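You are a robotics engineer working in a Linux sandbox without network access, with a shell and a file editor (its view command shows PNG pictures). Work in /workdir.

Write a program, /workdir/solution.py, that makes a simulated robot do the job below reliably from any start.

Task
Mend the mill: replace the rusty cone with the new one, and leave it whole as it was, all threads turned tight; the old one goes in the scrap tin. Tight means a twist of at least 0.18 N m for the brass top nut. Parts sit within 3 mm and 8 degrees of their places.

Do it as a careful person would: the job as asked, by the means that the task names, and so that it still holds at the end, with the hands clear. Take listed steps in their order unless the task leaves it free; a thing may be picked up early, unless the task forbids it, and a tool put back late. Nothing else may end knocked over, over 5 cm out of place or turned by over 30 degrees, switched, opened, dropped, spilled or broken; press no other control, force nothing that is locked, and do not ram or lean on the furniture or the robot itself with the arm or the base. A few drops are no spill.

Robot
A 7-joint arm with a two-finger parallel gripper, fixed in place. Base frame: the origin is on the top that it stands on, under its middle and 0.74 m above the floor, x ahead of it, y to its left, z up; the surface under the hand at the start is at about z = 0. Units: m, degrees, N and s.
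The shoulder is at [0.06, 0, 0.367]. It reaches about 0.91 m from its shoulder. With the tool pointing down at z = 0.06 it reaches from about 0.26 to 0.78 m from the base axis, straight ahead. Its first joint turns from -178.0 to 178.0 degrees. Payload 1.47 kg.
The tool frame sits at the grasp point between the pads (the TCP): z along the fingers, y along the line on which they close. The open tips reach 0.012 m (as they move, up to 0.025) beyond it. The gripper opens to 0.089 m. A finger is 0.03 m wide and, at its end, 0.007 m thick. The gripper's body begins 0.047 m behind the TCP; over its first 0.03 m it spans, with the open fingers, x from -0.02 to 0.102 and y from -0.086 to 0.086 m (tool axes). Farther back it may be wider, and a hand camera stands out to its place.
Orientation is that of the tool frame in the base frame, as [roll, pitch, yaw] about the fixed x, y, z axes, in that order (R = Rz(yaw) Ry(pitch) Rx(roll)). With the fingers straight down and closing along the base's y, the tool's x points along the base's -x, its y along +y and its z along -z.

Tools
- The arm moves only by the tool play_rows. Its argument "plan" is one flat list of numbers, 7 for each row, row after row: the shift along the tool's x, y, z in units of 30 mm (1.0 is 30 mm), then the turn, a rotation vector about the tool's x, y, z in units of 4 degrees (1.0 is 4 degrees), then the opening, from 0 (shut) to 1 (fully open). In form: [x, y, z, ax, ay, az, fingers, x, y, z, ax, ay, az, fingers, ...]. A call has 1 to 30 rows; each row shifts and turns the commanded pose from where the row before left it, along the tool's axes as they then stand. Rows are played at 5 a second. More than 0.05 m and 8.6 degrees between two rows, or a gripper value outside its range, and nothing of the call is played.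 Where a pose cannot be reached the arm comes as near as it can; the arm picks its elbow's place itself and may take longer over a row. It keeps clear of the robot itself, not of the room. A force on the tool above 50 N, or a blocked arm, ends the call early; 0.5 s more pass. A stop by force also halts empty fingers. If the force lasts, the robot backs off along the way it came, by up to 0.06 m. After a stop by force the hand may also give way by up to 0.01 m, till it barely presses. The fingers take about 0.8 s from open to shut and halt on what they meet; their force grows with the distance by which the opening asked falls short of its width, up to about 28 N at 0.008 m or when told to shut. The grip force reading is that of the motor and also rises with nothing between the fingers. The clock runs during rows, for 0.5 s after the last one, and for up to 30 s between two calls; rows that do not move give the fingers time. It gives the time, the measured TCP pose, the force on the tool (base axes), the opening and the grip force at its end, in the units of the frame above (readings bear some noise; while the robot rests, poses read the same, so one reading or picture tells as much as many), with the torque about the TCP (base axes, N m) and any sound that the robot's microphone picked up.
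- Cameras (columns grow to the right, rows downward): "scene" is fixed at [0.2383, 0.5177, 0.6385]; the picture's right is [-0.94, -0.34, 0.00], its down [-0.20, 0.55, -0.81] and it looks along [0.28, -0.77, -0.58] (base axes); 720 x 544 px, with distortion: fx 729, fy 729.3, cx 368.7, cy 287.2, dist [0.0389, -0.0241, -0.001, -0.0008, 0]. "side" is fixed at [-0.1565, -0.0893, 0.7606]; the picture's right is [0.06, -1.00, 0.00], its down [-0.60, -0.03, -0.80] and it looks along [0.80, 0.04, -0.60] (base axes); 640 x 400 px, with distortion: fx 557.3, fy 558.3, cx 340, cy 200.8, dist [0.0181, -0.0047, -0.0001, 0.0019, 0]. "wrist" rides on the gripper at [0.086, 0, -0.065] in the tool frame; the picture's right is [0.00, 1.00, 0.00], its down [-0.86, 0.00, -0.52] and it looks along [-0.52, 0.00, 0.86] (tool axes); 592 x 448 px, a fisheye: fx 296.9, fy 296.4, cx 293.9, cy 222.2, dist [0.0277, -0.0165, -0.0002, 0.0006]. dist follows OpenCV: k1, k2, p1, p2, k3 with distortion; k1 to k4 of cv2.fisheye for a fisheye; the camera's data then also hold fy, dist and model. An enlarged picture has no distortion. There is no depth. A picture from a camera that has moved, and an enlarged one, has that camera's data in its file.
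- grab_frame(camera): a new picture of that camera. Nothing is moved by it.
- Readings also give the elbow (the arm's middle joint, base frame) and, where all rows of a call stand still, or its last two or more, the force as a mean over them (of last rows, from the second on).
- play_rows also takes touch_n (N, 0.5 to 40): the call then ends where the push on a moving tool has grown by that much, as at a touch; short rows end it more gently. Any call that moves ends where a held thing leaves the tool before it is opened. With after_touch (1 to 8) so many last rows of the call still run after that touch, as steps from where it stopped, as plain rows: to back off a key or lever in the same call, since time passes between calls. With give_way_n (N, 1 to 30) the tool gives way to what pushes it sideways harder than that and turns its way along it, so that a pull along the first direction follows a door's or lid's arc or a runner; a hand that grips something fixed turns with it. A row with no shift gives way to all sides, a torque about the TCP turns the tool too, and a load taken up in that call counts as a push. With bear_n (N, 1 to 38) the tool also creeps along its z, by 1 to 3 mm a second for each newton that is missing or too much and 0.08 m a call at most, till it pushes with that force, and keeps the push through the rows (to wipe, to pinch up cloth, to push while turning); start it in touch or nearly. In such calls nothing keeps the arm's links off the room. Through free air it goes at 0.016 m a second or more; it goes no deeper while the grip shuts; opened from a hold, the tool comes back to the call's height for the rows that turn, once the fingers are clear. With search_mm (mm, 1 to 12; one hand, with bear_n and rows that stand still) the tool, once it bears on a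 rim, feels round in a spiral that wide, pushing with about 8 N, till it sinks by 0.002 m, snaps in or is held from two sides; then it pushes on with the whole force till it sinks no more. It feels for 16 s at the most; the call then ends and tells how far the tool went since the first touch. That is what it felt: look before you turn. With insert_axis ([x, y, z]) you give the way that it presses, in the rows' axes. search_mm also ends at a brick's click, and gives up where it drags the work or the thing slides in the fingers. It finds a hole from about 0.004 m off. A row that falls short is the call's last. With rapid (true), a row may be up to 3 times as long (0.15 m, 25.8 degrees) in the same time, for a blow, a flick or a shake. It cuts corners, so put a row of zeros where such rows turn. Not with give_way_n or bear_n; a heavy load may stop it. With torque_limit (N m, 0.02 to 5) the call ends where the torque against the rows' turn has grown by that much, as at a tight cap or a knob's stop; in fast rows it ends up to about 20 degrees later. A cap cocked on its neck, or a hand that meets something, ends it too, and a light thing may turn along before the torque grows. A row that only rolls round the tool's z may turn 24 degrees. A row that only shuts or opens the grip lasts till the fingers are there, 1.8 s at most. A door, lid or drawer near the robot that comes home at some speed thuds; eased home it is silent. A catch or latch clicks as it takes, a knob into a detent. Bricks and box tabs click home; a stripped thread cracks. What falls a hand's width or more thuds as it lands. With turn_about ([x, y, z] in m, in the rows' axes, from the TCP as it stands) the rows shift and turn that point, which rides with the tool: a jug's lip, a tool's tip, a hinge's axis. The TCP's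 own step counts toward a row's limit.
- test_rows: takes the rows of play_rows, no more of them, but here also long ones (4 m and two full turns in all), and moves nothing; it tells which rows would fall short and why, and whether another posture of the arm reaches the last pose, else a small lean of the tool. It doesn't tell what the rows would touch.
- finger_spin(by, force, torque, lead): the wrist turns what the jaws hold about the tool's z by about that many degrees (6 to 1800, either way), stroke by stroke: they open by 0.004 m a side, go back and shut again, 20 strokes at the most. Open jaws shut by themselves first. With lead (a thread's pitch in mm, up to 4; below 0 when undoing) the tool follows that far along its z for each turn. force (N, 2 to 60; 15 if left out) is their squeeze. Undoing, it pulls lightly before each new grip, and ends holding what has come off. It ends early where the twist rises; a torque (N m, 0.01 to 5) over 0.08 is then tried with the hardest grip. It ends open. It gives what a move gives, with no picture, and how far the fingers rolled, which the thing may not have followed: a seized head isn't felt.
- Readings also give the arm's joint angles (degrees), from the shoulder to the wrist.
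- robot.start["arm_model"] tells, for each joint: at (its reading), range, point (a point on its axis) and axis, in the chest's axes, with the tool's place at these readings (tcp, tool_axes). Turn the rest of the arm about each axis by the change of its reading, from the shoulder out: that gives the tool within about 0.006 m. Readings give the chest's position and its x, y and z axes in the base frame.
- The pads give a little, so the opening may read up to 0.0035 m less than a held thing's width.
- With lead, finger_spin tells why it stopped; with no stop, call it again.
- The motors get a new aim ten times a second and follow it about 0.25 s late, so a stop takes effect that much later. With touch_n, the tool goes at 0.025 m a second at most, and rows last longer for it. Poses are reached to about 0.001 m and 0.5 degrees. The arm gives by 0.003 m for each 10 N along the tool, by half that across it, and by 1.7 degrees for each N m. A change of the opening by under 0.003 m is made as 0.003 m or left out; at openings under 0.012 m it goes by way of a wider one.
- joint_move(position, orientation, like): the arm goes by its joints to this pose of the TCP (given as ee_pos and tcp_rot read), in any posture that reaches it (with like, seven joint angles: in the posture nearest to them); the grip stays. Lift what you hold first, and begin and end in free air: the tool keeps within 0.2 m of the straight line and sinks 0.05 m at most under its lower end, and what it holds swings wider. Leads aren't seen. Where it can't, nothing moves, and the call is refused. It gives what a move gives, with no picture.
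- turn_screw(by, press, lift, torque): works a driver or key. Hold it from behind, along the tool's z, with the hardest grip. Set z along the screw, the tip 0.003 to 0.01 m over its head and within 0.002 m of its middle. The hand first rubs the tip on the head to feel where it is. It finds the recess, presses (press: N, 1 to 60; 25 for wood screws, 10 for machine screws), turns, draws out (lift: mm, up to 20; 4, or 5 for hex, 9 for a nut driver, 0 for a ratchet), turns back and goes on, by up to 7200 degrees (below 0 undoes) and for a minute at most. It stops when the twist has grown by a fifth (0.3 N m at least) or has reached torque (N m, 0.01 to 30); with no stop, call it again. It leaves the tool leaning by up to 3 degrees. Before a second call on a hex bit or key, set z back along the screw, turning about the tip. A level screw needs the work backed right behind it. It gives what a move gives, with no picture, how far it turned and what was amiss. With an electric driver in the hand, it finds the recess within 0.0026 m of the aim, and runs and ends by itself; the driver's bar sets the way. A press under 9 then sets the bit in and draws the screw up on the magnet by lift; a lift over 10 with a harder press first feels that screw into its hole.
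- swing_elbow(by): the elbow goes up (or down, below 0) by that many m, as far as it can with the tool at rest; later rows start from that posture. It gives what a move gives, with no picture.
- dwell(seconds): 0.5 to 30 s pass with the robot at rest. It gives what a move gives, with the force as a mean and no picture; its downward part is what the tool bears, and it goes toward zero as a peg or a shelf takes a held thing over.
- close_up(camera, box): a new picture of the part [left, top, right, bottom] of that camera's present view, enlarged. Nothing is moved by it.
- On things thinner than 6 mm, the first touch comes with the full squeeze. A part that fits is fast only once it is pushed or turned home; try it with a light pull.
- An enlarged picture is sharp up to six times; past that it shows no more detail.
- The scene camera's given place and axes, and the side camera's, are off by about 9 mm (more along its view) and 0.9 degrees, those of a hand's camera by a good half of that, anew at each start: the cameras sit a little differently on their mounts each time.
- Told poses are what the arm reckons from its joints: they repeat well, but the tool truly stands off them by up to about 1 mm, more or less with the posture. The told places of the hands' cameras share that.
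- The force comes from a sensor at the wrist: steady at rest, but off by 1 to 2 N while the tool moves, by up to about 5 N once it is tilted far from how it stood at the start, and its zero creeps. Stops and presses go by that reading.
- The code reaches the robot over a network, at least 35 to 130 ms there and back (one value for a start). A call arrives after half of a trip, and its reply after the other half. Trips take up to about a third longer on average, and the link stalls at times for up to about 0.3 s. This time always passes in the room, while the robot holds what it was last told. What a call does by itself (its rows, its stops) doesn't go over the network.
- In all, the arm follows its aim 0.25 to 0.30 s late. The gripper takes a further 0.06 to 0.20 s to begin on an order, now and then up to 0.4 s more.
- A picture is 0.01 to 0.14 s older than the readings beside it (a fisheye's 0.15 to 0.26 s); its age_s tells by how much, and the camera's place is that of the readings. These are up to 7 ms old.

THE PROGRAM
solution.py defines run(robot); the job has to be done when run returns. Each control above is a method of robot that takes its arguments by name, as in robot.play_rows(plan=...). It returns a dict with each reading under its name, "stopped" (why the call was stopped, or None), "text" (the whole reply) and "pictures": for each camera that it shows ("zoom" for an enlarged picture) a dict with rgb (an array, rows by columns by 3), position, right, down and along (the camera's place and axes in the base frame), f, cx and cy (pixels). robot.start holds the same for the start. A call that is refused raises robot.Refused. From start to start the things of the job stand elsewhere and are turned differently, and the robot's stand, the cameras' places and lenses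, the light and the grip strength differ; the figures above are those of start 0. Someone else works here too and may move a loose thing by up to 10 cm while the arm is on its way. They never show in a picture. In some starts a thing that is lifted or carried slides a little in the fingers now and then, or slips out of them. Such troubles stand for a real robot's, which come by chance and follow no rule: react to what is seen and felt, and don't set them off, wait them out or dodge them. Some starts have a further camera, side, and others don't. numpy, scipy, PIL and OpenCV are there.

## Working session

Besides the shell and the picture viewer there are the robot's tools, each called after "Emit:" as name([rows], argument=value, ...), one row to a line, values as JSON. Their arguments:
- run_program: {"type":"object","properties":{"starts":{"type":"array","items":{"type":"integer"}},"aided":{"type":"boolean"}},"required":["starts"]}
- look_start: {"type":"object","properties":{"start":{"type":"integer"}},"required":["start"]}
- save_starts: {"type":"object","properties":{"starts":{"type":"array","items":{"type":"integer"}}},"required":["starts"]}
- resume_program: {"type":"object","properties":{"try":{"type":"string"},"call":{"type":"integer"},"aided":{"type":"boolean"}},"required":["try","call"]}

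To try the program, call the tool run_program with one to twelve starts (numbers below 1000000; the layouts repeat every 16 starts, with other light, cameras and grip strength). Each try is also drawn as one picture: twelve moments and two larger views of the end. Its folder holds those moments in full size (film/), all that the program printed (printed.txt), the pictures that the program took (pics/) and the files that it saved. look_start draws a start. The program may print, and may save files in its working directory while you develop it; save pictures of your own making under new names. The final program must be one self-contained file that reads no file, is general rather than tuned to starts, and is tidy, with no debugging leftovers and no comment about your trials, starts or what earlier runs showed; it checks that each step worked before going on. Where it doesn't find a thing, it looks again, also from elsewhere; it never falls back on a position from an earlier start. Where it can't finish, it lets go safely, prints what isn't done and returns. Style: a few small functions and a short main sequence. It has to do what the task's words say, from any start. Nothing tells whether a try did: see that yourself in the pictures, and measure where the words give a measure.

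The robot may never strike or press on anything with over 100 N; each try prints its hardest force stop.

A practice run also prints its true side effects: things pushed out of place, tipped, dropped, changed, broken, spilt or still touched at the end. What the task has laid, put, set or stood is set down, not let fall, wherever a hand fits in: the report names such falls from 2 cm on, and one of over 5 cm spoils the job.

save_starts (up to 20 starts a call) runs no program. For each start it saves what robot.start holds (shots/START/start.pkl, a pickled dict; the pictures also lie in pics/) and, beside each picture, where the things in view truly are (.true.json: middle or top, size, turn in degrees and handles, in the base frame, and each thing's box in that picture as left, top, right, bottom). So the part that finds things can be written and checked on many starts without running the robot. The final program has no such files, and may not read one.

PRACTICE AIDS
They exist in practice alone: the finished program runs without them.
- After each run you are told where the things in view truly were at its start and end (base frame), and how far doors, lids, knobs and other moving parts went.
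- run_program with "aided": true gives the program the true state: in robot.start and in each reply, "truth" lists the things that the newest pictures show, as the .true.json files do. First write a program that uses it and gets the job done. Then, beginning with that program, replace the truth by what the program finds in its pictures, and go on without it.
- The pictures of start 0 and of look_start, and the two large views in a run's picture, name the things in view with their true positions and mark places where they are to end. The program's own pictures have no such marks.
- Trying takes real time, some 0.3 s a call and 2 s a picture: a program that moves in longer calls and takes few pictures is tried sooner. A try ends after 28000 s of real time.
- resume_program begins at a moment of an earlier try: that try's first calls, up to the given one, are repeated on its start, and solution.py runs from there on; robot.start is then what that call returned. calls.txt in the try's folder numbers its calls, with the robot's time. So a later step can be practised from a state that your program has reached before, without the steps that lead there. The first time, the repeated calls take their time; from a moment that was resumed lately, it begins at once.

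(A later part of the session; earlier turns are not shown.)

```bash
cd /workdir && cat src/b_shape.py src/c_models.py src/d_vision.py
```

```text
# ---------------------------------------------------------------- shapes of the things

class Shape:
    """Turned solids (x of the axis, [(r, z), ...]) and boxes (low, high), all in mm."""

    def __init__(self, turned=(), boxes=(), step=1.0):
        self.boxes = np.reshape(boxes, (-1, 2, 3)) * MM
        self.sections, creases, skin = [], [], [np.zeros((0, 6))]
        for x, profile in turned:
            profile = np.array(profile, float)
            section = cv2.fillPoly(np.zeros((900, 300), np.uint8), [np.int32(profile * 5)], 1)
            self.sections.append((x * MM, cv2.erode(section, np.ones((3, 3), np.uint8))))
            sides, rings = np.diff(profile, axis=0), []
            for (r, z), a, b in zip(profile[1:], unit(sides), unit(sides[1:])):
                if a @ b < 0.77:
                    out = fan(int(2 * np.pi * r / step))
                    creases.append(np.c_[x * X + r * out + z * Z, np.cross(Z, out)])
                else:
                    rings += [((r, z), unit(way)) for way in np.linspace(a, b, 6)[1:-1]]
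            for start, side in zip(profile, sides):
                count = int(np.linalg.norm(side) / step) + 1
                rings += [(start + (k + 0.5) * side / count, unit(side)) for k in range(count)]
            skin += [np.c_[x * X + r * fan(90) + z * Z, dz * fan(90) - dr * Z] for (r, z), (dr, dz) in rings]
        for low, high in self.boxes / MM:
            for axis, way in enumerate(np.eye(3)):
                along = np.arange(step / 2, (high - low)[axis], step)[:, None]
                for corner in np.ndindex(2, 2):
                    start = np.where(np.insert(corner, axis, 0), high, low)
                    creases.append(np.c_[start + along * way, along * 0 + way])
        self.creases, self.skin = (np.vstack(a) * [MM, MM, MM, 1, 1, 1] for a in (creases, skin))
        lids = [np.mgrid[low[0]:high[0]:0.006, low[1]:high[1]:0.006, high[2]:1].reshape(3, -1).T for low, high in self.boxes]
        self.points = np.vstack([self.creases[::2, :3], self.skin[::7, :3], *lids])
        self.middle = (self.points.min(0) + self.points.max(0)) / 2
        self.radius = np.linalg.norm(self.points - self.middle, axis=1).max()

    def holds(self, p):
        """Which of the points (in the shape's own axes) lie inside it."""
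        inside = np.zeros(p.shape[:-1], bool)
        for x, section in self.sections:
            r, z = np.hypot(p[..., 0] - x, p[..., 1]) * 5000, p[..., 2] * 5000
            inside |= (z > 0) & (section[np.clip(z, 0, 899).astype(int), np.minimum(r, 299).astype(int)] > 0)
        for low, high in self.boxes:
            inside |= np.all((p > low + 0.2 * MM) & (p < high - 0.2 * MM), -1)
        return inside

    def edges(self, pose, eye, most=1500):
        """Points on the edges that show from the eye, and the normals across them."""
        eye = (eye - pose.p) @ pose.R
        rim = self.skin[abs(np.sum(unit(eye - self.skin[:, :3]) * self.skin[:, 3:], 1)) < 0.035]
        p = np.vstack([self.creases[:, :3], rim[:, :3]])
        ray = unit(eye - p)
        normal = np.vstack([unit(np.cross(ray[:len(self.creases)], self.creases[:, 3:])), rim[:, 3:]])
        p, ray, normal = (a[np.random.default_rng(0).permutation(len(p))[:most]] for a in (p, ray, normal))
        seen = ~self.holds(p[:, None] + ray[:, None] * np.linspace(1, 10, 32)[:, None] ** 2 * MM).any(1)
        return placed(p[seen], pose), normal[seen] @ pose.R.T


NUT_SECTION = [(0, 13), (4, 13), (4, 0.9), (4.9, 0), (13, 0), (13, 11.7), (11.8, 12.6), (10, 17), (4, 20.9), (0, 21.2)]
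HOPPER = [(0, 80), (20, 80), (46, 108), (46, 110), (42, 110), (18, 86), (0, 86)]
CASE = [((-60, -60, 0), (60, 60, 8)), ((-48, -48, 8), (48, 48, 75)), ((-52.7, -52.7, 75), (52.7, 52.7, 80))]
NUT = Shape([(0, NUT_SECTION)])
CONE = Shape([(0, [(4.5, 26), (4.5, 0), (15.3, 0), (11, 19.5), (9, 21.5), (9, 52), (5.5, 52), (4.5, 51), (4.5, 26)])])
CRANK = Shape([(0, [(4.5, 6), (4.5, 0), (12, 0), (12, 13), (5.5, 13), (4.5, 12), (4.5, 6)]),
               (66, [(0, 7), (7, 7), (11.8, 19), (11.6, 27.5), (7, 34), (0, 34)])],
              [((10, -7, 1), (74, 7, 7))])
MILL = Shape([(0, HOPPER), (0, [(0, 86), (4, 86), (4, 160), (3, 161), (0, 161)])], CASE, step=2)
CAPPED_MILL = Shape([(0, HOPPER), (0, np.add(NUT_SECTION, (0, 151)))], CASE, step=2)
TIN = Shape(boxes=[((-42, -49.7, 21.5), (42, -46.7, 22)), ((-42, 46.7, 21.5), (42, 49.7, 22)),
                   ((-49.7, -42, 21.5), (-46.7, 42, 22)), ((46.7, -42, 21.5), (49.7, 42, 22))], step=2)  # its rim


# ---------------------------------------------------------------- finding shapes in pictures

BLURS = 0.6 * 1.4 ** np.arange(8)  # in pixels


class View:
    """A picture of the hand's camera. mount: shift and turn of the camera off its told place, in the tool's axes."""

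    def __init__(self, picture, hand, mount):
        self.picture, self.hand, self.mount = picture, hand, mount
        self.tone, self.blurred = np.log(picture["rgb"].astype(np.float32) + 30), {}

    @property
    def eye(self):
        return self.picture["position"] + self.hand.R @ self.mount[:3]

    def pixels(self, points):
        cam = self.picture
        axes = Rotation.from_rotvec(self.hand.R @ self.mount[3:]).apply([cam["right"], cam["down"], cam["along"]])
        x, y, z = np.moveaxis((points - self.eye) @ axes.T, -1, 0)
        if cam.get("model") == "fisheye":
            r = np.hypot(x, y) + 1e-9
            angle = np.arctan2(r, z)
            scale = angle * np.polyval([*cam["dist"][::-1], 1], np.minimum(angle, 1.4) ** 2) / r
        else:
            scale = 1 / np.maximum(z, 1e-3)
        return np.float32(np.stack([cam["f"] * x * scale + cam["cx"], cam.get("fy", cam["f"]) * y * scale + cam["cy"]], -1))

    def sample(self, points, pitch):
        """The picture's tone at a sheet of points that lie pitch apart; NaN outside the picture."""
        blur = 0.5 * pitch * self.picture["f"] / np.linalg.norm(points.mean((0, 1)) - self.eye)
        blur = BLURS[abs(BLURS - blur).argmin()]
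        if blur not in self.blurred:
            self.blurred[blur] = cv2.GaussianBlur(self.tone, (0, 0), blur)
        return cv2.remap(self.blurred[blur], self.pixels(points), None, cv2.INTER_LINEAR, borderValue=(np.nan,) * 3)


def sheet(centre, half, pitch):
    """A level square of points round the centre, indexed by x and y."""
    line = np.arange(-round(half / pitch), round(half / pitch) + 1) * pitch
    return centre + line[:, None, None] * X + line[None, :, None] * Y


def grain(view, grid, pitch):
    """How the edges run on a level sheet: doubled angles of the gradient, as complex numbers up to 1."""
    tone = view.sample(grid, pitch)
    gx, gy = (np.nan_to_num(cv2.Sobel(tone, -1, 1 - k, k)) / 8 for k in (1, 0))
    xx, yy, xy = (np.einsum("ijk,ijk->ij", a, b) for a, b in ((gx, gx), (gy, gy), (gx, gy)))
    return (xx - yy + 2j * xy) / (xx + yy + 3 * 0.02 ** 2)


def evenly(normals):
    """Weights that give each direction of edge about the same say, so that a few long lines prove little."""
    bins = (heading(normals.T) // 30 % 6).astype(int)
    weights = 1 / (np.bincount(bins)[bins] + 0.03 * len(bins))
    return weights / weights.sum()


def search(shape, poses, views, centre, half, pitch):
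    """Slide each pose, given from the centre, over a level square; gives (score, pose), the best first."""
    size, layers, found = 2 * round(half / pitch) + 1, {}, []
    margin = int((shape.radius + max(apart(placed(shape.middle, pose), 0 * Z) for pose in poses)) / pitch) + 3
    places = sheet(centre, half, pitch)
    for pose in poses:
        total = np.zeros((size, size), np.float32)
        for view in views:
            points, normals = shape.edges(Pose(centre + pose.p, pose.R), view.eye, most=400)
            levels = np.round(points[:, 2] / (2 * pitch))
            ray = view.eye - points
            points = points + ray * ((levels * 2 * pitch - points[:, 2]) / ray[:, 2])[:, None]
            cells = np.clip(np.round((points - centre)[:, :2] / pitch), -margin, margin).astype(int) + margin
            turns = np.exp(-2j * np.radians(heading(normals.T))) * evenly(normals) / len(views)
            for level, (i, j), way in zip(levels.tolist(), cells.tolist(), turns.tolist()):
                if (view, level) not in layers:
                    grid = sheet(at(centre, level * 2 * pitch), (size // 2 + margin) * pitch, pitch)
                    layers[view, level] = grain(view, grid, pitch)
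                total += (layers[view, level][i:i + size, j:j + size] * way).real
        peaks = total == ndimage.maximum_filter(total, int(0.03 / pitch))
        found += [(total[peaks][k], Pose(places[peaks][k] + pose.p, pose.R)) for k in np.argsort(-total[peaks])[:3]]
    return sorted(found, key=lambda one: -one[0])


def offsets(shape, pose, view, reach):
    """For each edge point of the shape, how far along its normal the picture's edge lies, and how clear it is."""
    points, normals = shape.edges(pose, view.eye)
    steps = np.linspace(-reach, reach, 17)
    tone = view.sample(points[:, None] + normals[:, None] * steps[:, None], reach / 4)
    slope = np.sqrt(np.mean((tone[:, 2:] - tone[:, :-2]) ** 2, -1))
    shown = np.isfinite(slope).all(1)
    points, normals, slope = points[shown], normals[shown], slope[shown]
    peak = (slope[:, 1:-1] >= slope[:, :-2]) & (slope[:, 1:-1] >= slope[:, 2:])
    merit = peak * np.sqrt(slope[:, 1:-1]) * np.exp(-(steps[2:-2] / reach) ** 2 * 2)
    k, row = merit.argmax(1), np.arange(len(points))
    a, b, c = slope[row, k], slope[row, k + 1], slope[row, k + 2]
    offset = steps[k + 2] + np.clip((c - a) / (4 * b - 2 * a - 2 * c + 1e-9), -0.5, 0.5) * reach / 8
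    return points, normals, offset, peak[row, k] * b ** 2 / (b ** 2 + 0.03 ** 2)


def fit(shape, pose, views, spread, reach=1.5 * MM, pivot=Pose(0 * Z, np.eye(3))):
    """Move the pose, and with twelve spreads the camera's mount too, till the shape's edges lie on the pictures'.

    spread: by how much each shift (m) and turn (rad) may be off. pivot: the point in the shape that
    it turns about, and the axes of the spread.
    """
    stiffness = np.maximum(np.pad(spread, (0, 12 - len(spread))), 1e-7) ** -2.0
    total, axes = np.zeros(12), pivot.R
    for width in reach * np.array([1, 1, 0.7, 0.5, 0.5]):
        centre, found = placed(pivot.p, pose), []
        for view in views:
            points, normals, offset, clear = offsets(shape, pose, view, width)
            found.append(np.c_[normals @ axes, np.cross(points - centre, normals) @ axes, -normals @ view.hand.R,
                               np.cross(normals, points - view.eye) @ view.hand.R, offset, clear])
        rows, (offset, clear) = np.vstack(found)[:, :12], np.vstack(found)[:, 12:].T
        step = np.zeros(12)
        for _ in range(5):
            weighted = rows.T * clear * width ** 2 / (width ** 2 + 4 * (offset - rows @ step) ** 2) ** 2
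            step = np.linalg.solve(weighted @ rows + np.diag(stiffness), weighted @ offset - stiffness * total)
        total += step
        R = Rotation.from_rotvec(axes @ step[3:6]).as_matrix() @ pose.R
        pose = Pose(centre + axes @ step[:3] - R @ pivot.p, R)
        views[0].mount += step[6:]
    return pose


def likeness(shape, pose, views):
    """How well the pictures' edges run along the shape's: 0 by chance, 1 at best."""
    scores = []
    for view in views:
        points, normals = shape.edges(pose, view.eye)
        ways = np.stack([normals, np.cross(normals, unit(view.eye - points))], 1) * 0.5 * MM
        slopes = view.sample(points[:, None] + ways, 0.6 * MM) - view.sample(points[:, None] - ways, 0.6 * MM)
        across, along = np.mean(slopes ** 2, -1).T
        score, weights = (across - along) / (across + along + 0.02 ** 2), evenly(normals)
        scores.append(np.nansum(score * weights) / max(np.isfinite(score) @ weights, 0.7))
    return np.mean(scores)


def best_fit(shape, found, views, *args, **options):
    """Fit each of the poses that a search has found, and give the one that is most like the pictures."""
    poses = [fit(shape, pose, views, *args, **options) for _, pose in found]
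    return max(poses, key=lambda pose: likeness(shape, pose, views))


def tints(view, points, pitch=MM):
    """The colours at a sheet of points, whatever their brightness: log of red to green and of green to blue."""
    return -np.diff(np.nan_to_num(view.sample(points, pitch)))
```

```bash
cd /workdir && cat src/f_find.py; cat build.py tmp/foot.py tmp/drop.py tmp/p1.py tmp/ed.py tmp/k.sh; ls; ls runs 2>/dev/null | tail -20
```

```text
# ---------------------------------------------------------------- the things on the bench

FLAT, FREE = [0.01, 0.01, 0, 0, 0, 0.1], [0.005] * 3 + [0.2] * 3  # spreads for fits
SHAFT_TIP, TIN_FLOOR, LOOKOUT = 0.161, 0.004, 0.36
MAP_PITCH = 0.004
MAP = sheet(0 * Z, 0.9, MAP_PITCH)
WOOD = (0.28, 0.33)  # the table's tint, roughly


@dataclass(eq=False)
class Thing:
    name: str
    shape: Shape
    mark: tuple  # x, y, z and radius (mm) of a ring on which it shows its tint
    tint: tuple
    period: int = 1  # the turn after which it looks the same
    grips: tuple = ()  # (point, width, whether by its ends) in mm, the best first
    rests: tuple = ()  # (axis, degrees): the ways in which it may lie after a fall
    seat: float = 0.0  # its height on the shaft
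    swing: int = 0  # how far it may tip between the pads
    play: float = 3.0  # by how many mm it may seem to stand over its seat
    least: float = 0.22  # the likeness that proves it to be on the shaft
    pose: Pose = None
    fell: bool = False  # it has slipped out of the fingers, and has not been taken up since

    @property
    def middle(self):
        return placed(self.shape.middle, self.pose)


class Bench:
    """What is known of the work."""

    def __init__(self, robot):
        self.arm = Arm(robot)
        cone = dict(grips=[((0, 0, 40), 18, False), ((0, 0, 26), 52, True)], rests=[(Y, 97), (Y, 180)], seat=0.086, swing=12)
        crank = dict(grips=[((0, 0, 6.5), 24, False), ((66, 0, 23), 24, False), ((0, 0, 6.5), 13, True), ((36, 0, 4), 6, True)],
                     rests=[(X, 80), (X, -80), (Y, -163)], seat=0.138, swing=24, play=7)
        nut = dict(grips=[((0, 0, 7), 26, False), ((0, 0, 10.5), 21, True)], rests=[(Y, 90), (Y, 146), (Y, 180)], seat=0.151, least=0.47)
        self.mill = Thing("mill", CAPPED_MILL, (0, 0, 103, 34), (0.05, 0.05), 90)
        self.tin = Thing("scrap tin", TIN, (0, 0, 4, 32), (0.05, 0.1), 90)
        self.old = Thing("rusty cone", CONE, (0, 0, 25, 4), (0.55, 0.33), **cone)
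        self.new = Thing("new cone", CONE, (0, 0, 25, 4), (0.2, 0.22), **cone)
        self.crank = Thing("crank", CRANK, (66, 0, 24, 9.5), (0.87, 0.23), 360, **crank)
        self.nut = Thing("top nut", NUT, (0, 0, 10, 7), (0.25, 0.8), **nut)
        self.things = [self.mill, self.tin, self.new, self.old, self.crank, self.nut]
        self.stack = [self.old, self.crank, self.nut]  # the parts on the shaft, from below
        self.held = self.in_hand = self.pinch = None  # the part in the fingers, its pose in the tool, the point gripped
        self.headings = None  # of the mill and its crank, as they were found
        self.frames, self.bumps = [], []  # whole pictures, and the tool's poses at which a grasp met something
        self.wood, self.inland, self.room = None, np.ones(MAP.shape[:2]), None

    def loose(self):
        """The things that stand or lie by themselves at a known place."""
        return [thing for thing in self.things if thing.pose and thing is not self.held and thing not in self.stack]

    def may_have_fallen(self, thing):
        return bool(thing.grips) and self.room is not None

    def missing(self):
        return [thing for thing in self.things if not thing.pose and thing not in self.stack]


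def tinted(thing, pose, views):
    mark = placed((thing.mark[:3] + thing.mark[3] * fan(16)) * MM, pose)
    return np.linalg.norm(np.median([tints(view, mark[None]) for view in views], axis=(0, 1, 2)) - thing.tint) < 0.35


def recognised(thing, pose, views, least):
    return likeness(thing.shape, pose, views) > least and tinted(thing, pose, views)


def within(thing, p, half):
    """Whether the point is over the square round the thing's middle."""
    return thing.pose is not None and abs(placed(p, inverse(thing.pose))[:2]).max() < half


def zoom_on(thing, middle):
    return middle, min(thing.shape.radius, 0.07) + 0.018


def refine(shape, pose, views):
    """The best fit near a rough pose, free in every way."""
    poses = [about(shape.middle, turn(X, a) @ turn(Y, b) @ pose.R, z * shape.radius / 10 * Z)
             for a, b, z in product((-7, 0, 7), (-7, 0, 7), (-1, 0, 1))]
    return best_fit(shape, search(shape, poses, views, placed(shape.middle, pose), shape.radius / 5, MM)[:3], views, FREE)


def measure(thing, centre, poses, views, least):
    """Fit the thing near the centre, in one of the poses given from there; None if it isn't there."""
    shape, pitch = thing.shape, np.clip(thing.shape.radius / 40, MM, 2 * MM)
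    found = search(shape, poses, views, centre, 0.018, pitch)[:3 + 3 * len(views)]
    pose = best_fit(shape, found, views, FLAT, 1.5 * pitch)
    if len(views) > 1 and tilt(pose) > 15:
        p, R = refine(shape, pose, views)
        lying = Pose(at(p, centre[2] - (shape.points @ R[2]).min()), R)
        pose = best_fit(shape, [(0, pose), (0, lying)], views, FLAT, 2 * MM)
    return pose if recognised(thing, pose, views, least) else None


def resting_poses(thing, fallen, step):
    poses = []
    for axis, degrees in [(Z, 0), *(thing.rests if fallen else ())]:
        for yaw in range(0, 360 if degrees % 180 else thing.period, step):
            p, R = about(thing.shape.middle, turn(Z, yaw) @ turn(axis, degrees))
            poses.append(Pose(at(p, -(thing.shape.points @ R[2]).min() if degrees else 0), R))
    return poses


def at_any_height(poses):
    """The poses as a camera may show them that is not yet known well."""
    return [Pose(pose.p + z * MM * Z, pose.R) for pose in poses for z in range(-15, 16, 5)]


def could_be_at(bench, thing, p):
    """Nothing lies under the mill. A fallen part lies where the table was bare, or else by the mill or the tin."""
    if within(bench.mill, p, 0.06):
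        return False
    return not bench.may_have_fallen(thing) or on_map(bench.room, p) > 0.006 or within(bench.mill, p, 0.095) or within(bench.tin, p, 0.08)


def likely_places(bench, thing, frames):
    """Where the whole pictures seem to show the thing, the likeliest first. A fallen part covers table that was bare."""
    shape, fallen = thing.shape, bench.may_have_fallen(thing)
    pitch, poses = np.clip(shape.radius / 20, 1.5 * MM, 3 * MM), resting_poses(thing, fallen, 10)
    tiles = sheet(at(frames[0].hand.p, 0), 0.2, 0.2).reshape(-1, 3)
    found = [(score, pose) for tile, frame in product(tiles, frames) for score, pose in search(shape, poses, [frame], tile, 0.1, pitch)
             if score > 0.25 and tinted(thing, pose, [frame])]
    taken = [placed(other.shape.points[::3], other.pose) for other in bench.loose() if other.grips and thing.grips]
    if fallen:
        covered = (bareness(frames, bench.wood, 0.2) < 1) & (bench.room > 0.003)
        for other in bench.loose():
            covered &= apart(MAP, other.middle) > min(other.shape.radius, 0.06)
        found = [(score + 0.4 * on_map(covered, placed(shape.points[::9], pose)).mean(), pose) for score, pose in found]
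    for score, pose in sorted(found, key=lambda one: -one[0]):
        p = placed(shape.middle, pose)
        if score > 0.42 and could_be_at(bench, thing, p) and all(apart(q, p).min() > 0.008 for q in taken):
            taken.append(np.vstack([p, p + 0.012 * fan(8)]))
            yield p


def spot(bench, thing, frames):
    """Examine the likeliest places: from two sides once the camera is known, and from close by for a fallen part."""
    poses = resting_poses(thing, bench.may_have_fallen(thing), 6)
    poses = poses if bench.headings else at_any_height(poses)
    for p in islice(likely_places(bench, thing, frames), 5):
        if bench.may_have_fallen(thing):
            hand = lookout(bench, p - 0.03 * unit(p), TRAVEL)
            toward = heading(bench.mill.pose.p - p) - heading(hand) if within(bench.mill, p, 0.14) else 180
        else:
            hand = frames[0].hand.p
            toward = heading(p - hand) - heading(hand)
        sides = np.clip((toward + np.array([-55, 55])) % 360, 25, 335)[:1 + bool(bench.headings)]
        views = bench.arm.look_round(hand, sides, *zoom_on(thing, p))
        pose = measure(thing, at(p, within(bench.tin, p, 0.045) * TIN_FLOOR), poses, views, 0.42)
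        if pose and could_be_at(bench, thing, placed(thing.shape.middle, pose)):
            return pose
    return None


def lookout(bench, p, height):
    """The place for the tool nearest to the point where the arm moves with ease and the hand is well inside the table's edge."""
    reach = apart(MAP, 0 * Z)
    astray = np.maximum([0.13 - bench.inland, 0.42 - reach, reach - 0.8 + height / 2], 0).sum(0)
    return at(MAP.reshape(-1, 3)[np.argmin(apart(MAP, p) + 5 * astray)], height)


def rests_on_mill(bench, part, pose):
    """Whether the part, so placed, just touches the hopper or the lid, beside the shaft."""
    points = placed(part.shape.points, chain(inverse(bench.mill.pose), pose)) / MM
    floor = np.interp(apart(points, 0 * Z), [2, 2.1, 18, 42, 46, 46.1], [161, 86, 86, 110, 110, 80])
    return abs(np.min(points[:, 2] - floor * (abs(points[:, :2]).max(1) < 53))) < 3.5 and apart(points.mean(0), 0 * Z) > 8


def tinted_place(part, views, axis):
    """Where over the mill the pictures agree on the part's tint; None if nowhere."""
    space = np.array([sheet(at(axis, z), 0.09, 2 * MM) for z in np.arange(0.085, 0.18, 2 * MM)])
    match = sum(np.array([np.linalg.norm(tints(view, level) - part.tint, axis=-1) < 0.27 for level in space], float) for view in views)
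    match = ndimage.gaussian_filter(match, 3)
    return space.reshape(-1, 3)[match.argmax()] if match.max() > 1 else None


def rummage(bench, part):
    """Look for a fallen part on the mill: back on the shaft, or lying any way in the hopper."""
    views, axis = view_shaft(bench), bench.mill.pose.p
    if all(other.seat < part.seat for other in bench.stack) and (pose := see_on_shaft(bench, part, views)):
        bench.stack.append(part)
        return pose
    centre, half, pitch = (at(axis, 0.115), 0.04, 1.5 * MM) if part.shape is CONE else (tinted_place(part, views, axis), 0.007, MM)
    if centre is None:
        return None
    poses = [about(np.array(part.mark[:3]) * MM, turn(Z, yaw) @ turn(Y, lean) @ turn(Z, roll), rise * pitch * Z)
             for lean, roll, rise in product(range(0, 181, 15), range(0, part.period, 15), range(-9, 10, 3))
             for yaw in np.linspace(0, 360, int(24 * np.sin(np.radians(lean))) + 1, endpoint=False)]
    found = (pose for _, pose in search(part.shape, poses, views, centre, half, pitch) if rests_on_mill(bench, part, pose))
    poses = [refine(part.shape, pose, views) for pose in islice(found, 10)]
    poses = [pose for pose in poses if rests_on_mill(bench, part, pose) and recognised(part, pose, views, 0.42)]
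    return max(poses, key=lambda pose: likeness(part.shape, pose, views), default=None)


def look_out(bench, p):
    """Take whole pictures all round from over the point; at the outset they also show how far the table goes."""
    p = lookout(bench, p, LOOKOUT)
    if bench.room is not None or not bench.frames or apart(p, bench.frames[-1].hand.p) > 0.01:
        bench.frames = bench.frames[-9:] + bench.arm.look_round(p, (60, 180, 300))
        if bench.room is None:
            outline_table(bench)
    return bench.frames[-3:]


def survey(bench, thing):
    """Find the thing: round the hand, on the mill if it is a part, then from further lookouts."""
    here = bench.arm.pose.p
    middle = heading(bench.mill.pose.p if bench.mill.pose else here)
    places = [here] + [turn(Z, middle + by) @ X * reach for by, reach in ((-25, 0.6), (25, 0.5), (-50, 0.5), (50, 0.5))]
    thing.pose = None
    if bench.may_have_fallen(thing):
        places.insert(int(apart(here, bench.mill.pose.p) > 0.15), None)
    for p in places:
        thing.pose = rummage(bench, thing) if p is None else spot(bench, thing, look_out(bench, p))
        if thing.pose:
            return
    raise Trouble(f"the {thing.name} is nowhere to be seen")


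def locate(bench, thing, hand_for):
    """Look at the thing till two looks agree. hand_for gives the tool's pose to look from."""
    if not thing.pose:
        survey(bench, thing)
    for _ in range(6):
        before = thing.middle
        bench.arm.go(hand_for())
        poses = [about(thing.shape.middle, turn(Z, yaw) @ thing.pose.R) for yaw in (0, -4, 4, -8, 8)]
        thing.pose = measure(thing, before, poses, [bench.arm.look(*zoom_on(thing, before))], 0.33)
        if not thing.pose:
            survey(bench, thing)
        if apart(thing.middle, before) < 3 * MM:
            return
    raise Trouble(f"the {thing.name} does not stay put")


def see_from_above(bench, thing):
    locate(bench, thing, lambda: overhead(thing.middle, 110))


def see_mill(bench, yaw=None):
    """Measure the mill from above; from aside, at the yaw given, while a held part is in the way."""
    def hand_for():
        hand = overhead(bench.mill.pose.p, 150)
        if yaw is None:
            return hand
        side = down(yaw)[:, 1]
        return Pose(hand.p - (0.12 if bench.held is bench.crank else 0.07) * side * np.sign(side @ hand.p), down(yaw))
    bench.mill.shape = CAPPED_MILL if bench.nut in bench.stack else MILL
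    locate(bench, bench.mill, hand_for)


def view_shaft(bench):
    """Measure the mill, then take pictures of its top from three sides."""
    see_mill(bench)
    axis = bench.mill.pose.p
    return bench.arm.look_round(at(axis, TRAVEL), (150, 270, 60), at(axis, 0.135), 0.09)


def see_on_shaft(bench, part, views):
    """Measure how high on the shaft the part is, and how a crank is turned and sags; None if it isn't there."""
    free, hub = part is bench.crank, Pose(6.5 * MM * Z, np.eye(3))
    rises = (0,) if part in bench.stack[:-1] else range(0, 13, 2)
    poses = [about(hub.p, turn(Z, yaw) @ turn(Y, sag), hub.p + (part.seat + rise * MM) * Z)
             for rise, yaw, sag in product(rises, range(0, part.period, 5), (0, 7) if free else (0,))]
    found = search(part.shape, poses, views, bench.mill.pose.p, 0, MM)[:4]
    pose = best_fit(part.shape, found, views, [MM / 10, MM / 10, 3 * MM, *[0.1 * free] * 3], pivot=hub)
    return pose if likeness(part.shape, pose, views) > part.least else None


def calibrate(bench):
    """Learn how the camera sits on the hand, by viewing the mill from all round."""
    arm, mill, views, poses = bench.arm, bench.mill, [], []
    guesses = at_any_height(resting_poses(mill, False, 5))
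    for by, height in (60, 0.33), (150, 0.24), (240, 0.27):
        arm.travel(overhead(mill.pose.p, by, height))
        views.append(arm.look(at(mill.pose.p, 0.12), 0.085))
        found = search(mill.shape, guesses, views[-1:], mill.pose.p, 0.03, 1.5 * MM)[:4]
        poses.append(best_fit(mill.shape, found, views[-1:], [0.01, 0.01, 0.01, 0, 0, 0.1], 3 * MM))
    rows = np.vstack([np.c_[X, Y, -view.hand.R] for view in views])
    x, y, *arm.mount[:3] = np.linalg.lstsq(rows, np.concatenate([pose.p for pose in poses]), rcond=None)[0]
    mill.pose = max((Pose(np.array([x, y, 0]), pose.R) for pose in poses), key=lambda pose: likeness(mill.shape, pose, views))
    for reach in 3 * MM, 1.5 * MM:
        mill.pose = fit(mill.shape, mill.pose, views, FLAT + [0.005] * 3 + [0.01] * 3, reach)
    crank = recognised(mill, mill.pose, views, 0.6) and see_on_shaft(bench, bench.crank, views)
    if not crank:
        arm.mount[:], mill.pose = 0, None
        raise Trouble("the mill was not seen clearly")
    bench.headings = heading(mill.pose.R[:, 0]), heading(crank.R[:, 0])


def bareness(frames, wood, within_tint):
    """For each cell of the map, how many cells far the pictures show bare wood all round it."""
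    room = np.zeros(MAP.shape[:2])
    for frame in frames:
        tone = frame.sample(MAP, MAP_PITCH / 2)
        steep = np.linalg.norm(np.gradient(tone, axis=(0, 1)), axis=0).max(-1)
        bare = (np.linalg.norm(-np.diff(tone) - wood, axis=-1) < within_tint) & (steep < 0.13)
        room = np.maximum(room, ndimage.distance_transform_edt(bare))
    return room


def outline_table(bench):
    """Note the wood's tint, and for each place how far inside the table's edge it is."""
    seen = np.array([tints(frame, MAP, MAP_PITCH / 2) for frame in bench.frames])
    bench.wood = np.median(seen[np.linalg.norm(seen - WOOD, axis=-1) < 0.13], axis=0)
    patches = ndimage.label(bareness(bench.frames, bench.wood, 0.11) >= 6)[0]
    sure = (patches > 0) & (np.bincount(patches.ravel())[patches] > 400)
    for thing in bench.loose():
        sure |= apart(MAP, thing.pose.p) < thing.shape.radius / 2
    if not sure.any():
        raise Trouble("the table was not seen")
    table = cv2.fillConvexPoly(np.zeros(sure.shape, np.uint8), cv2.convexHull(cv2.findNonZero(np.uint8(sure))), 1)
    bench.inland = (ndimage.distance_transform_edt(table) - ndimage.distance_transform_edt(1 - table) + 6) * MAP_PITCH


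def map_table(bench):
    """Note for each place how far bare table reaches all round it; below 0 where something else is."""
    outline_table(bench)
    room = np.minimum(bareness(bench.frames, bench.wood, 0.2), bench.inland / MAP_PITCH)
    bare = ndimage.distance_transform_edt(room < 6) <= 6
    room = np.where(bare, room, -ndimage.distance_transform_edt(~bare)) * MAP_PITCH
    bench.room = np.where(apart(MAP, bench.new.pose.p) < 0.035, np.maximum(room, 0.01), room)


def on_map(values, points):
    cells = np.clip(np.round((points - MAP[0, 0])[..., :2] / MAP_PITCH).astype(int), 0, len(MAP) - 1)
    return values[cells[..., 0], cells[..., 1]]


import glob,sys
s=''.join(open(f).read() for f in sorted(glob.glob('/workdir/src/[a-z]_*.py')))
for f in sys.argv[1:]: s+=open(f).read()
open('/workdir/solution.py','w').write(s); compile(s,'s','exec'); print(len(s.splitlines()),'lines')


# ================================================================ DEV HARNESS (not part of the final program)
import resource, pickle, time, traceback
np.set_printoptions(precision=1, suppress=True, linewidth=200)
_F = open('trace.txt', 'w'); _LOG = []; _TRUTH = {}; _N = [0, 0.0]
_NAMES = {'mill': 'pimento mill', 'crank': 'mill crank', 'top nut': 'brass top nut'}
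def _t(*a): print(*a, file=_F, flush=True)
def _true(name):
    t = _TRUTH.get(_NAMES.get(name, name))
    return t and f"true {np.array(t['centre'])*1000} y{t['yaw']} t{t['tilt']}"
def _d(thing, pose):
    if pose is None: return 'None'
    return f"{placed(thing.shape.middle, pose)*1000} y{heading(pose.R[:,0]):.1f} t{tilt(pose):.1f}"
class _Robot:
    def __init__(s, robot): s._r = robot; s.start = robot.start; s.Refused = robot.Refused; s.last = robot.start
    def __getattr__(s, name):
        def f(**kw):
            _N[0] += 1
            try: r = getattr(s._r, name)(**kw)
            except s.Refused as e:
                _t(_N[0], name, 'REFUSED', e); raise
            for t in r.get('truth', []):
                if 'centre' in t: _TRUTH[t['name']] = t
            if 'ee_pos' in r:
                s.last = r; R = Rotation.from_euler('xyz', r['tcp_rot'], degrees=True).as_matrix()
                _t(_N[0], f"{r['clock']:.0f}s", name[:6], *[f'{k}={v}' for k, v in kw.items() if k not in ('plan', 'position', 'orientation', 'like')], np.array(r['ee_pos'])*1000,
                   f"y{heading(R[:,1])-90:.0f} l{-np.degrees(np.arcsin(R[2,0])):.0f}", 'F', np.array(r['contact_force']), 'w%.1f' % (r['grip_width']*1000), 'j', np.array(r['joint angles']).round().astype(int), r.get('fingers rolled', ''), (r['stopped'] or '').replace('; the commanded pose is now the measured one', ''))
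            else:
                R = Rotation.from_euler('xyz', s.last['tcp_rot'], degrees=True).as_matrix()
                pic = dict(list(r['pictures'].values())[0]); pic['rgb'] = cv2.imencode('.jpg', pic['rgb'], [1, 97])[1]
                _LOG.append(dict(tag=str(_N[0]), pic=pic, p=np.array(s.last['ee_pos']), R=R, truth=r.get('truth', [])))
                _t(_N[0], 'pic', len(_LOG) - 1, name)
            return r
        return f
def _wrap(name, show):
    g = globals()[name]
    def f(*a, **k):
        r = g(*a, **k); _t('   ', name, show(r, *a, **k)); return r
    globals()[name] = f
def _step(name):
    g = globals()[name]
    def f(b, *a, **k):
        _t('==', name, *[x.name for x in a if isinstance(x, Thing)], f'cpu{time.process_time():.0f} mb{resource.getrusage(0).ru_maxrss//1024}'); _STATES[_N[0]] = _state(b); return g(b, *a, **k)
    globals()[name] = f
_STATES = {}
def _state(b):
    return dict(mount=b.arm.mount.copy(), poses={t.name: t.pose and tuple(t.pose) for t in b.things}, stack=[t.name for t in b.stack], held=b.held and b.held.name,
                in_hand=b.in_hand and tuple(b.in_hand), pinch=b.pinch, headings=b.headings, opening=b.arm.opening)
def _err(th, pose):
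    t = _TRUTH.get(_NAMES.get(th.name, th.name))
    if not t or pose is None: return ''
    return f"err {(placed(th.shape.middle, pose) - t['centre'])*1000} y{t['yaw']:.0f} t{t['tilt']}"
_LK = [0]
_lk = likeness
def likeness(*a):
    _LK[0] = _lk(*a); return _LK[0]
_wrap('recognised', lambda r, th, pose, vs, *a: f"{th.name} {r} like {_lk(th.shape, pose, vs):.2f} tint {(np.median([tints(v, placed((th.mark[:3] + th.mark[3] * fan(16)) * MM, pose)[None]) for v in vs], axis=(0,1,2))*100).round().astype(int)} {_d(th, pose)} {_err(th, pose)}")
_wrap('see_on_shaft', lambda r, b, th, vs, **k: f"{th.name} like {_LK[0]:.2f} dz{r and round((r.p[2]-th.seat)*1000,1)} {_d(th, r)} {_err(th, r)}")
_wrap('see_held', lambda r, b: f"{b.held.name} {r} like {_LK[0]:.2f} {b.in_hand.p*1000} lean {lean_in(b.in_hand):.1f} {_err(b.held, chain(b.arm.pose, b.in_hand))}")
_wrap('plan_grasp', lambda r, b, th: f"{th.name} t{tilt(th.pose):.0f} " + (r and f"y{yaw_of(r[0]):.0f} l{-np.degrees(np.arcsin(r[0].R[2,0])):.0f} pt{r[1]*1000} w{r[2]*1000:.0f} at{placed(placed(r[1], th.pose), inverse(r[0]))*1000}" or 'None'))
_wrap('calibrate', lambda r, b: f"{b.arm.mount*1000} crank {b.headings[1]:.1f}")
for _n in 'put_aside scrap put_on tighten back_off set_down fetch rummage survey gather check_tin'.split(): _step(_n)
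_run = run
def run(robot):
    _B = []
    init = Bench.__init__
    def keep(s, r):
        init(s, r); _B.append(s)
        if 'RESUME' in globals(): RESUME(s)
    Bench.__init__ = keep
    Trouble.__init__ = lambda s, m: (_t('!! TROUBLE', m), Exception.__init__(s, m))[1]
    t0 = time.process_time()
    try: _run(_Robot(robot))
    except Exception: _t(traceback.format_exc()); print(traceback.format_exc()[-600:])
    finally:
        _t('cpu', time.process_time() - t0)
        pickle.dump(dict(log=_LOG, states=_STATES, room=_B[0].room, mount=_B[0].arm.mount), open('log.pkl', 'wb'))

# ---- emulated drops
_D = dict(left=None, n=0, rng=None)
_th = take_hold
def take_hold(bench, part, point):
    if _D['rng'] is None: _D['rng'] = np.random.default_rng(int(abs(bench.arm.robot.start['ee_pos'][1]) * 1e4) + SEED)
    g = _D['rng']
    _D['left'] = None
    if _D['n'] < MAXD and g.random() < PD.get(part.name, 0) and not _D.get('skip'):
        _D['left'] = int(g.choice(ROWS)); _D['n'] += 1
    _D['skip'] = False
    return _th(bench, part, point)
_call = Arm.call
def _dropping(s, control, **a):
    if control == 'play_rows' and _D['left'] is not None and s.opening == 0:
        rows = np.reshape(a['plan'], (-1, 7))
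        if len(rows) > _D['left']:
            rows = np.vstack([rows[:_D['left']], [[0]*6 + [0.6]] * 2, [[0]*7] * 2]); _D['left'] = None; _D['skip'] = True
            s.reply = s.robot.play_rows(plan=rows.ravel().tolist()); s.aim = s.pose
            _t('!! EMULATED DROP')
            raise Trouble("the part slipped out of the fingers")
        _D['left'] -= len(rows)
    return _call(s, control, **a)
Arm.call = _dropping

SEED, MAXD, PD, ROWS, ATTEMPTS = 5, 2, {"top nut": .4, "crank": .4, "rusty cone": .4, "new cone": .6}, [3, 5, 7, 9, 11, 13, 16, 20], 8
def sub(p,a,b):
    p='/workdir/src/'+p; s=open(p).read(); assert s.count(a)==1,(p,a,s.count(a)); open(p,'w').write(s.replace(a,b))
def between(p,a,b,new):
    p='/workdir/src/'+p; s=open(p).read(); i=s.index(a); j=s.index(b,i+1) if b else len(s); open(p,'w').write(s[:i]+new+s[j:])
#!/bin/bash
# key lines of a trace: k.sh run pattern [from] [to]
grep -nE "$2" /workdir/runs/$1/trace.txt | sed -E 's/ +/ /g; s/recognised/R/; s/\[ /[/g' | cut -c1-${5:-150} | sed -n "${3:-1},${4:-40}p"
aided_main.py
base.py
build.py
pics
runs
shots
solution.py
src
start0
tmp
018_start32
018_start33
019_start28
019_start29
019_start31
019_start32
019_start33
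019_start35
020_start39
020_start40
020_start41
020_start42
020_start46
020_start47
021_start48
021_start49
021_start50
021_start52
021_start53
021_start54
```

```bash
cd /workdir && sed -n 45,85p runs/021_start52/trace.txt | sed -E 's/ +/ /g' | cut -c1-230; cat runs/021_start52/printed.txt | tail; ls runs/021_start52
```

```text
== put_aside top nut cpu13 mb277
35 87s play_r [ 388.4 -564.2 250.1] y-265 l0 F [ 0.2 -0.2 -0.1] w88.8 j [-64 41 7 71 -5 68 28] 
36 pic 15 close_up
 recognised mill True like 0.78 tint [14 7] [ 389. -563.6 86.1] y0.3 t0.0 err [-1. 0.4 5.1] y-89 t0
37 89s play_r [ 388.5 -563.3 250.4] y-265 l0 F [0.1 0. 0.1] w88.8 j [-64 41 7 72 -5 68 28] 
38 pic 16 close_up
39 94s play_r [ 388.3 -563.6 250.5] y-146 l-0 F [ 0. 0. -0.2] w88.8 j [-79 44 30 72 -21 70 -83] 
40 pic 17 close_up
41 100s play_r [ 389.3 -564.2 249.8] y5 l-0 F [-0.3 0. 0.3] w88.8 j [-54 41 -8 72 6 68 113] 
42 101s play_r [ 389.3 -564.2 249.9] y5 l-0 F [-0.5 0.1 -0.1] w88.8 j [-54 41 -8 72 6 68 113] 
43 pic 18 close_up
 see_on_shaft top nut like 0.74 dz0.2 [ 389. -563.6 161.8] y0.0 t0.0 err [-1. 0.4 0.8] y-89 t0
 plan_grasp top nut t0 y-240 l-0 pt[0. 0. 7.] w26 at[ 0. 0. 20.]
44 106s play_r [ 388.5 -564.1 250.5] y-240 l-0 F [0.1 0.1 0.1] w42.0 j [-68 41 12 72 -8 68 4] 
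45 107s play_r [ 388.6 -563.8 228.4] y-240 l-0 F [ 0. -0.6 0.1] w42.0 j [-67 42 11 74 -8 65 5] 
46 110s play_r touch_n=6 [ 388.8 -563.8 178. ] y-240 l-0 F [ 0.2 -0.1 0.1] w42.0 j [-67 45 10 76 -9 59 5] 
47 185s finger by=-900 force=30 lead=-1.25 [ 390. -564.1 182.2] y-60 l0 F [0.2 0.1 0.1] w40.0 j [ -75 47 22 76 -19 60 -169] -900.0 
48 186s play_r [ 389.8 -564.3 181.1] y-60 l-0 F [0.2 0. 0. ] w43.2 j [ -75 47 22 76 -19 61 -170] 
49 262s finger by=-900 force=30 lead=-1.25 [ 389.8 -564.4 184.5] y-70 l-0 F [ 0.6 -0.4 0.4] w39.2 j [ -70 46 16 75 -13 61 -163] -890.0 
50 263s play_r [ 389.7 -564.4 184.6] y-70 l0 F [0.5 0.1 0.3] w42.0 j [ -71 46 16 76 -13 60 -163] 
51 324s finger by=-900 force=30 lead=-1.25 [ 389.6 -563.8 198. ] y-70 l1 F [ 0.9 -0.1 0. ] w25.6 j [ -70 44 15 77 -12 60 -164] -720.0 it has come off its thread and is still held
52 325s play_r touch_n=15 [ 389.4 -563.8 192.6] y-70 l1 F [0.4 0.6 1. ] w25.6 j [ -70 44 15 77 -12 60 -164] 
== set_down cpu14 mb277
53 330s play_r [ 353.8 -565.5 249.5] y-115 l-0 F [ 0.6 -0.6 0.2] w0.0 j [ -68 37 7 78 -5 65 -125] 
!! EMULATED DROP
!! TROUBLE the part slipped out of the fingers
== back_off cpu14 mb277
54 332s dwell seconds=2 [ 353.8 -565.5 249.5] y-115 l-0 F [ 0.7 -0.2 -0.1] w0.0 j [ -68 37 7 78 -5 65 -125] 
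55 333s play_r [ 353.8 -565.6 250.8] y-115 l-0 F [ 0.7 -0.5 0.3] w0.0 j [ -68 37 7 78 -5 66 -125] 
56 335s play_r [ 353.8 -565.6 250.6] y-115 l-0 F [ 0.7 -0.6 0.3] w88.8 j [ -68 37 7 78 -5 66 -125] 
== survey top nut cpu14 mb277
== rummage top nut cpu14 mb277
57 341s play_r [ 389.1 -563.3 250.3] y-265 l-0 F [ 0.7 -0.7 0.2] w88.8 j [-47 42 -20 72 14 69 19] 
58 pic 19 close_up
 recognised mill True like 0.72 tint [13 7] [ 384.3 -552.1 80.5] y0.0 t0.0 err [-0.7 -0.1 -0.5] y-90 t0
59 342s play_r [ 385. -551.6 250.5] y-265 l-0 F [ 0.7 -0.5 0.3] w88.8 j [-46 39 -20 76 13 67 19] 
60 pic 20 close_up
 recognised mill True like 0.61 tint [13 7] [ 384.6 -551.8 80.5] y-0.6 t0.0 err [-0.4 0.2 -0.5] y-90 t0
61 344s play_r [ 385. -551.6 250.3] y-265 l-0 F [ 0.5 -0.6 0.1] w88.8 j [-46 39 -20 76 13 67 19] 
62 pic 21 close_up
63 349s play_r [ 384.8 -552.1 250.2] y-145 l0 F [ 0.9 -0.2 0.1] w88.8 j [-60 38 1 76 -1 66 -94] 
Trouble: the part slipped out of the fingers
Trouble: the part slipped out of the fingers
Trouble: the top nut did not go on the shaft
Trouble: the top nut is not seen on the shaft
calls.txt
film
film.png
log.pkl
pics
printed.txt
solution.py
trace.txt
```

```bash
cd /workdir && sed -n 178,235p runs/021_start54/trace.txt | sed -E 's/ +/ /g' | cut -c1-230
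```

```text
137 522s play_r [ 124.4 -600.3 360.2] y-258 l0 F [-0.2 -0.5 -0.4] w89.0 j [-93 27 12 76 -6 78 -2] 
138 pic 46 grab_frame
139 527s play_r [ 123.9 -600.2 360.1] y-138 l0 F [ 0. -0.2 -0.4] w89.0 j [-106 29 32 76 -15 79 -117] 
140 pic 47 grab_frame
141 540s play_r [ 116.1 -568.6 249.7] y47 l0 F [-0.2 -0.2 -0.2] w89.0 j [-88 24 4 99 -2 58 50] 
142 pic 48 close_up
143 544s play_r [ 116.4 -567.8 249.5] y-204 l0 F [-0.3 -0.2 -0.2] w89.0 j [-103 25 22 99 -11 58 -54] 
144 pic 49 close_up
 recognised rusty cone True like 0.87 tint [42 28] [ 124.1 -597.7 30. ] y0.0 t0.0 err [-0.9 0.3 0. ] y166 t0
== gather cpu53 mb445
 plan_grasp rusty cone t0 y-255 l-0 pt[ 0. 0. 40.] w18 at[ 0. 0. 12.]
== scrap rusty cone cpu53 mb445
145 550s play_r [ 121.9 -598.5 249.9] y32 l0 F [-0.1 -0.2 -0.2] w89.0 j [-86 30 2 90 -1 61 65] 
146 pic 50 close_up
 recognised scrap tin True like 0.79 tint [0 4] [ 122.3 -597.9 21.8] y7.0 t0.0 err [-2.7 -0.9 10.8] y99 t0
 plan_grasp rusty cone t0 y-270 l-0 pt[ 0. 0. 40.] w18 at[ 0. 0. 12.]
147 554s play_r [ 123.3 -597.3 249.9] y-270 l0 F [-0.1 -0.4 -0.2] w33.6 j [-92 29 10 90 -6 61 10] 
148 pic 51 close_up
 recognised rusty cone True like 0.93 tint [41 27] [ 123.9 -597.6 30. ] y8.0 t0.0 err [-1.1 0.4 0. ] y166 t0
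 plan_grasp rusty cone t0 y-262 l-0 pt[ 0. 0. 40.] w18 at[ 0. 0. 12.]
149 556s play_r [ 124. -597.4 105.7] y-262 l-0 F [-0.2 -0.3 -0.2] w33.6 j [-92 42 10 95 -10 43 4] 
150 pic 52 close_up
 recognised rusty cone True like 0.93 tint [42 27] [ 124.2 -597. 30. ] y0.0 t0.0 err [-0.8 1. 0. ] y166 t0
 plan_grasp rusty cone t0 y-255 l-0 pt[ 0. 0. 40.] w18 at[ 0. 0. 12.]
151 557s play_r [ 124.4 -597. 105.7] y-255 l-0 F [ 0. -0.1 -0.2] w33.6 j [-94 43 12 95 -12 44 -1] 
152 560s play_r touch_n=6 [ 124.2 -596.6 55.1] y-255 l-0 F [ 0. -0.2 -0.3] w33.6 j [-93 48 11 94 -13 39 -1] 
153 562s play_r [ 124.1 -596.4 54.9] y-255 l-0 F [-0.1 -0.1 -0.2] w17.9 j [-93 48 11 94 -13 38 -1] 
154 564s play_r touch_n=15 [ 124.1 -596.4 85.4] y-255 l-0 F [-0.2 -0.2 -1.3] w17.9 j [-94 45 11 95 -12 41 -2] 
155 568s play_r [ 121.9 -597.9 249.5] y31 l-0 F [-0.3 -0.4 -1.2] w17.9 j [-85 29 1 90 0 60 65] 
156 pic 53 close_up
 recognised scrap tin True like 0.81 tint [0 5] [ 122.3 -597.9 21.8] y11.3 t0.0 err [-2.7 -0.9 10.8] y99 t0
== set_down cpu53 mb445
157 570s play_r [ 121.6 -598. 249.5] y11 l-0 F [-0.2 -0.2 -1.3] w17.9 j [-84 29 -1 90 0 60 84] 
158 pic 54 close_up
 see_held rusty cone True like 0.72 [ 0.8 0.1 51.5] lean -0.3 err [ 0.9 -0.2 -0. ] y73 t0
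159 573s play_r [ 121.5 -598.1 249.5] y11 l-0 F [-0.3 -0.1 -1.3] w17.9 j [-84 29 0 90 0 60 84] 
160 574s play_r [ 122.6 -597.6 84.4] y11 l-0 F [-0.1 -0.2 -1.1] w17.9 j [-84 44 -1 95 1 41 84] 
161 577s play_r touch_n=3 [ 122.2 -598.8 54.9] y11 l-0 F [ 0. -0.3 0.1] w17.6 j [-83 48 -1 94 1 38 84] stopped in row 2: the force on the tool changed by as much as was asked; the commanded pose now lies on the row's line, as far 
162 578s play_r [ 122.8 -597.8 55.1] y11 l-0 F [-0.2 -0.1 -0.1] w33.3 j [-83 48 -1 94 1 38 84] 
163 579s play_r [ 122.3 -597.7 105.4] y11 l-0 F [-0.1 -0.2 -0.2] w33.3 j [-83 42 -2 95 2 43 83] 
164 581s play_r [ 122.1 -599. 250.2] y12 l-0 F [-0.4 -0.2 -0.2] w33.3 j [-83 30 -2 89 1 61 84] 
165 pic 55 close_up
 recognised rusty cone True like 0.90 tint [42 29] [ 120.3 -598. 30. ] y-85.5 t0.0 err [-0.7 -0. 0. ] y73 t0
== check_tin cpu54 mb445
166 582s play_r [ 122.1 -598. 249.7] y32 l0 F [ 0. -0.1 0. ] w33.3 j [-85 30 1 90 -1 61 65] 
167 pic 56 close_up
 recognised scrap tin True like 0.81 tint [0 4] [ 122.4 -597.4 21.8] y7.5 t0.0 err [-2.6 -0.4 10.8] y99 t0
168 584s play_r [ 120.5 -598.4 249.6] y32 l0 F [ 0.1 -0.2 -0.1] w33.3 j [-85 30 1 90 -1 61 64] 
169 pic 57 close_up
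 recognised rusty cone True like 0.89 tint [42 28] [ 120.4 -597.9 30. ] y-93.5 t0.0 err [-0.6 0.1 0. ] y73 t0
== put_on new cone cpu54 mb445
== fetch new cone cpu54 mb445
 plan_grasp new cone t0 y-255 l-0 pt[ 0. 0. 40.] w18 at[ 0. 0. 12.]
170 588s play_r [ 193. -497.3 250.4] y-255 l0 F [ 0. -0.4 -0.3] w33.3 j [-89 14 15 113 -4 54 3] 
171 pic 58 close_up
 recognised new cone True like 0.64 tint [14 17] [ 174.9 -503.6 26. ] y-4.0 t0.0 err [-1.1 0.4 -0. ] y141 t0
 plan_grasp new cone t0 y-259 l-0 pt[ 0. 0. 40.] w18 at[ 0. 0. 12.]
172 589s play_r [ 174.5 -503.1 250.3] y-259 l0 F [ 0.1 -0.3 0. ] w33.3 j [-90 14 13 113 -4 54 5] 
```

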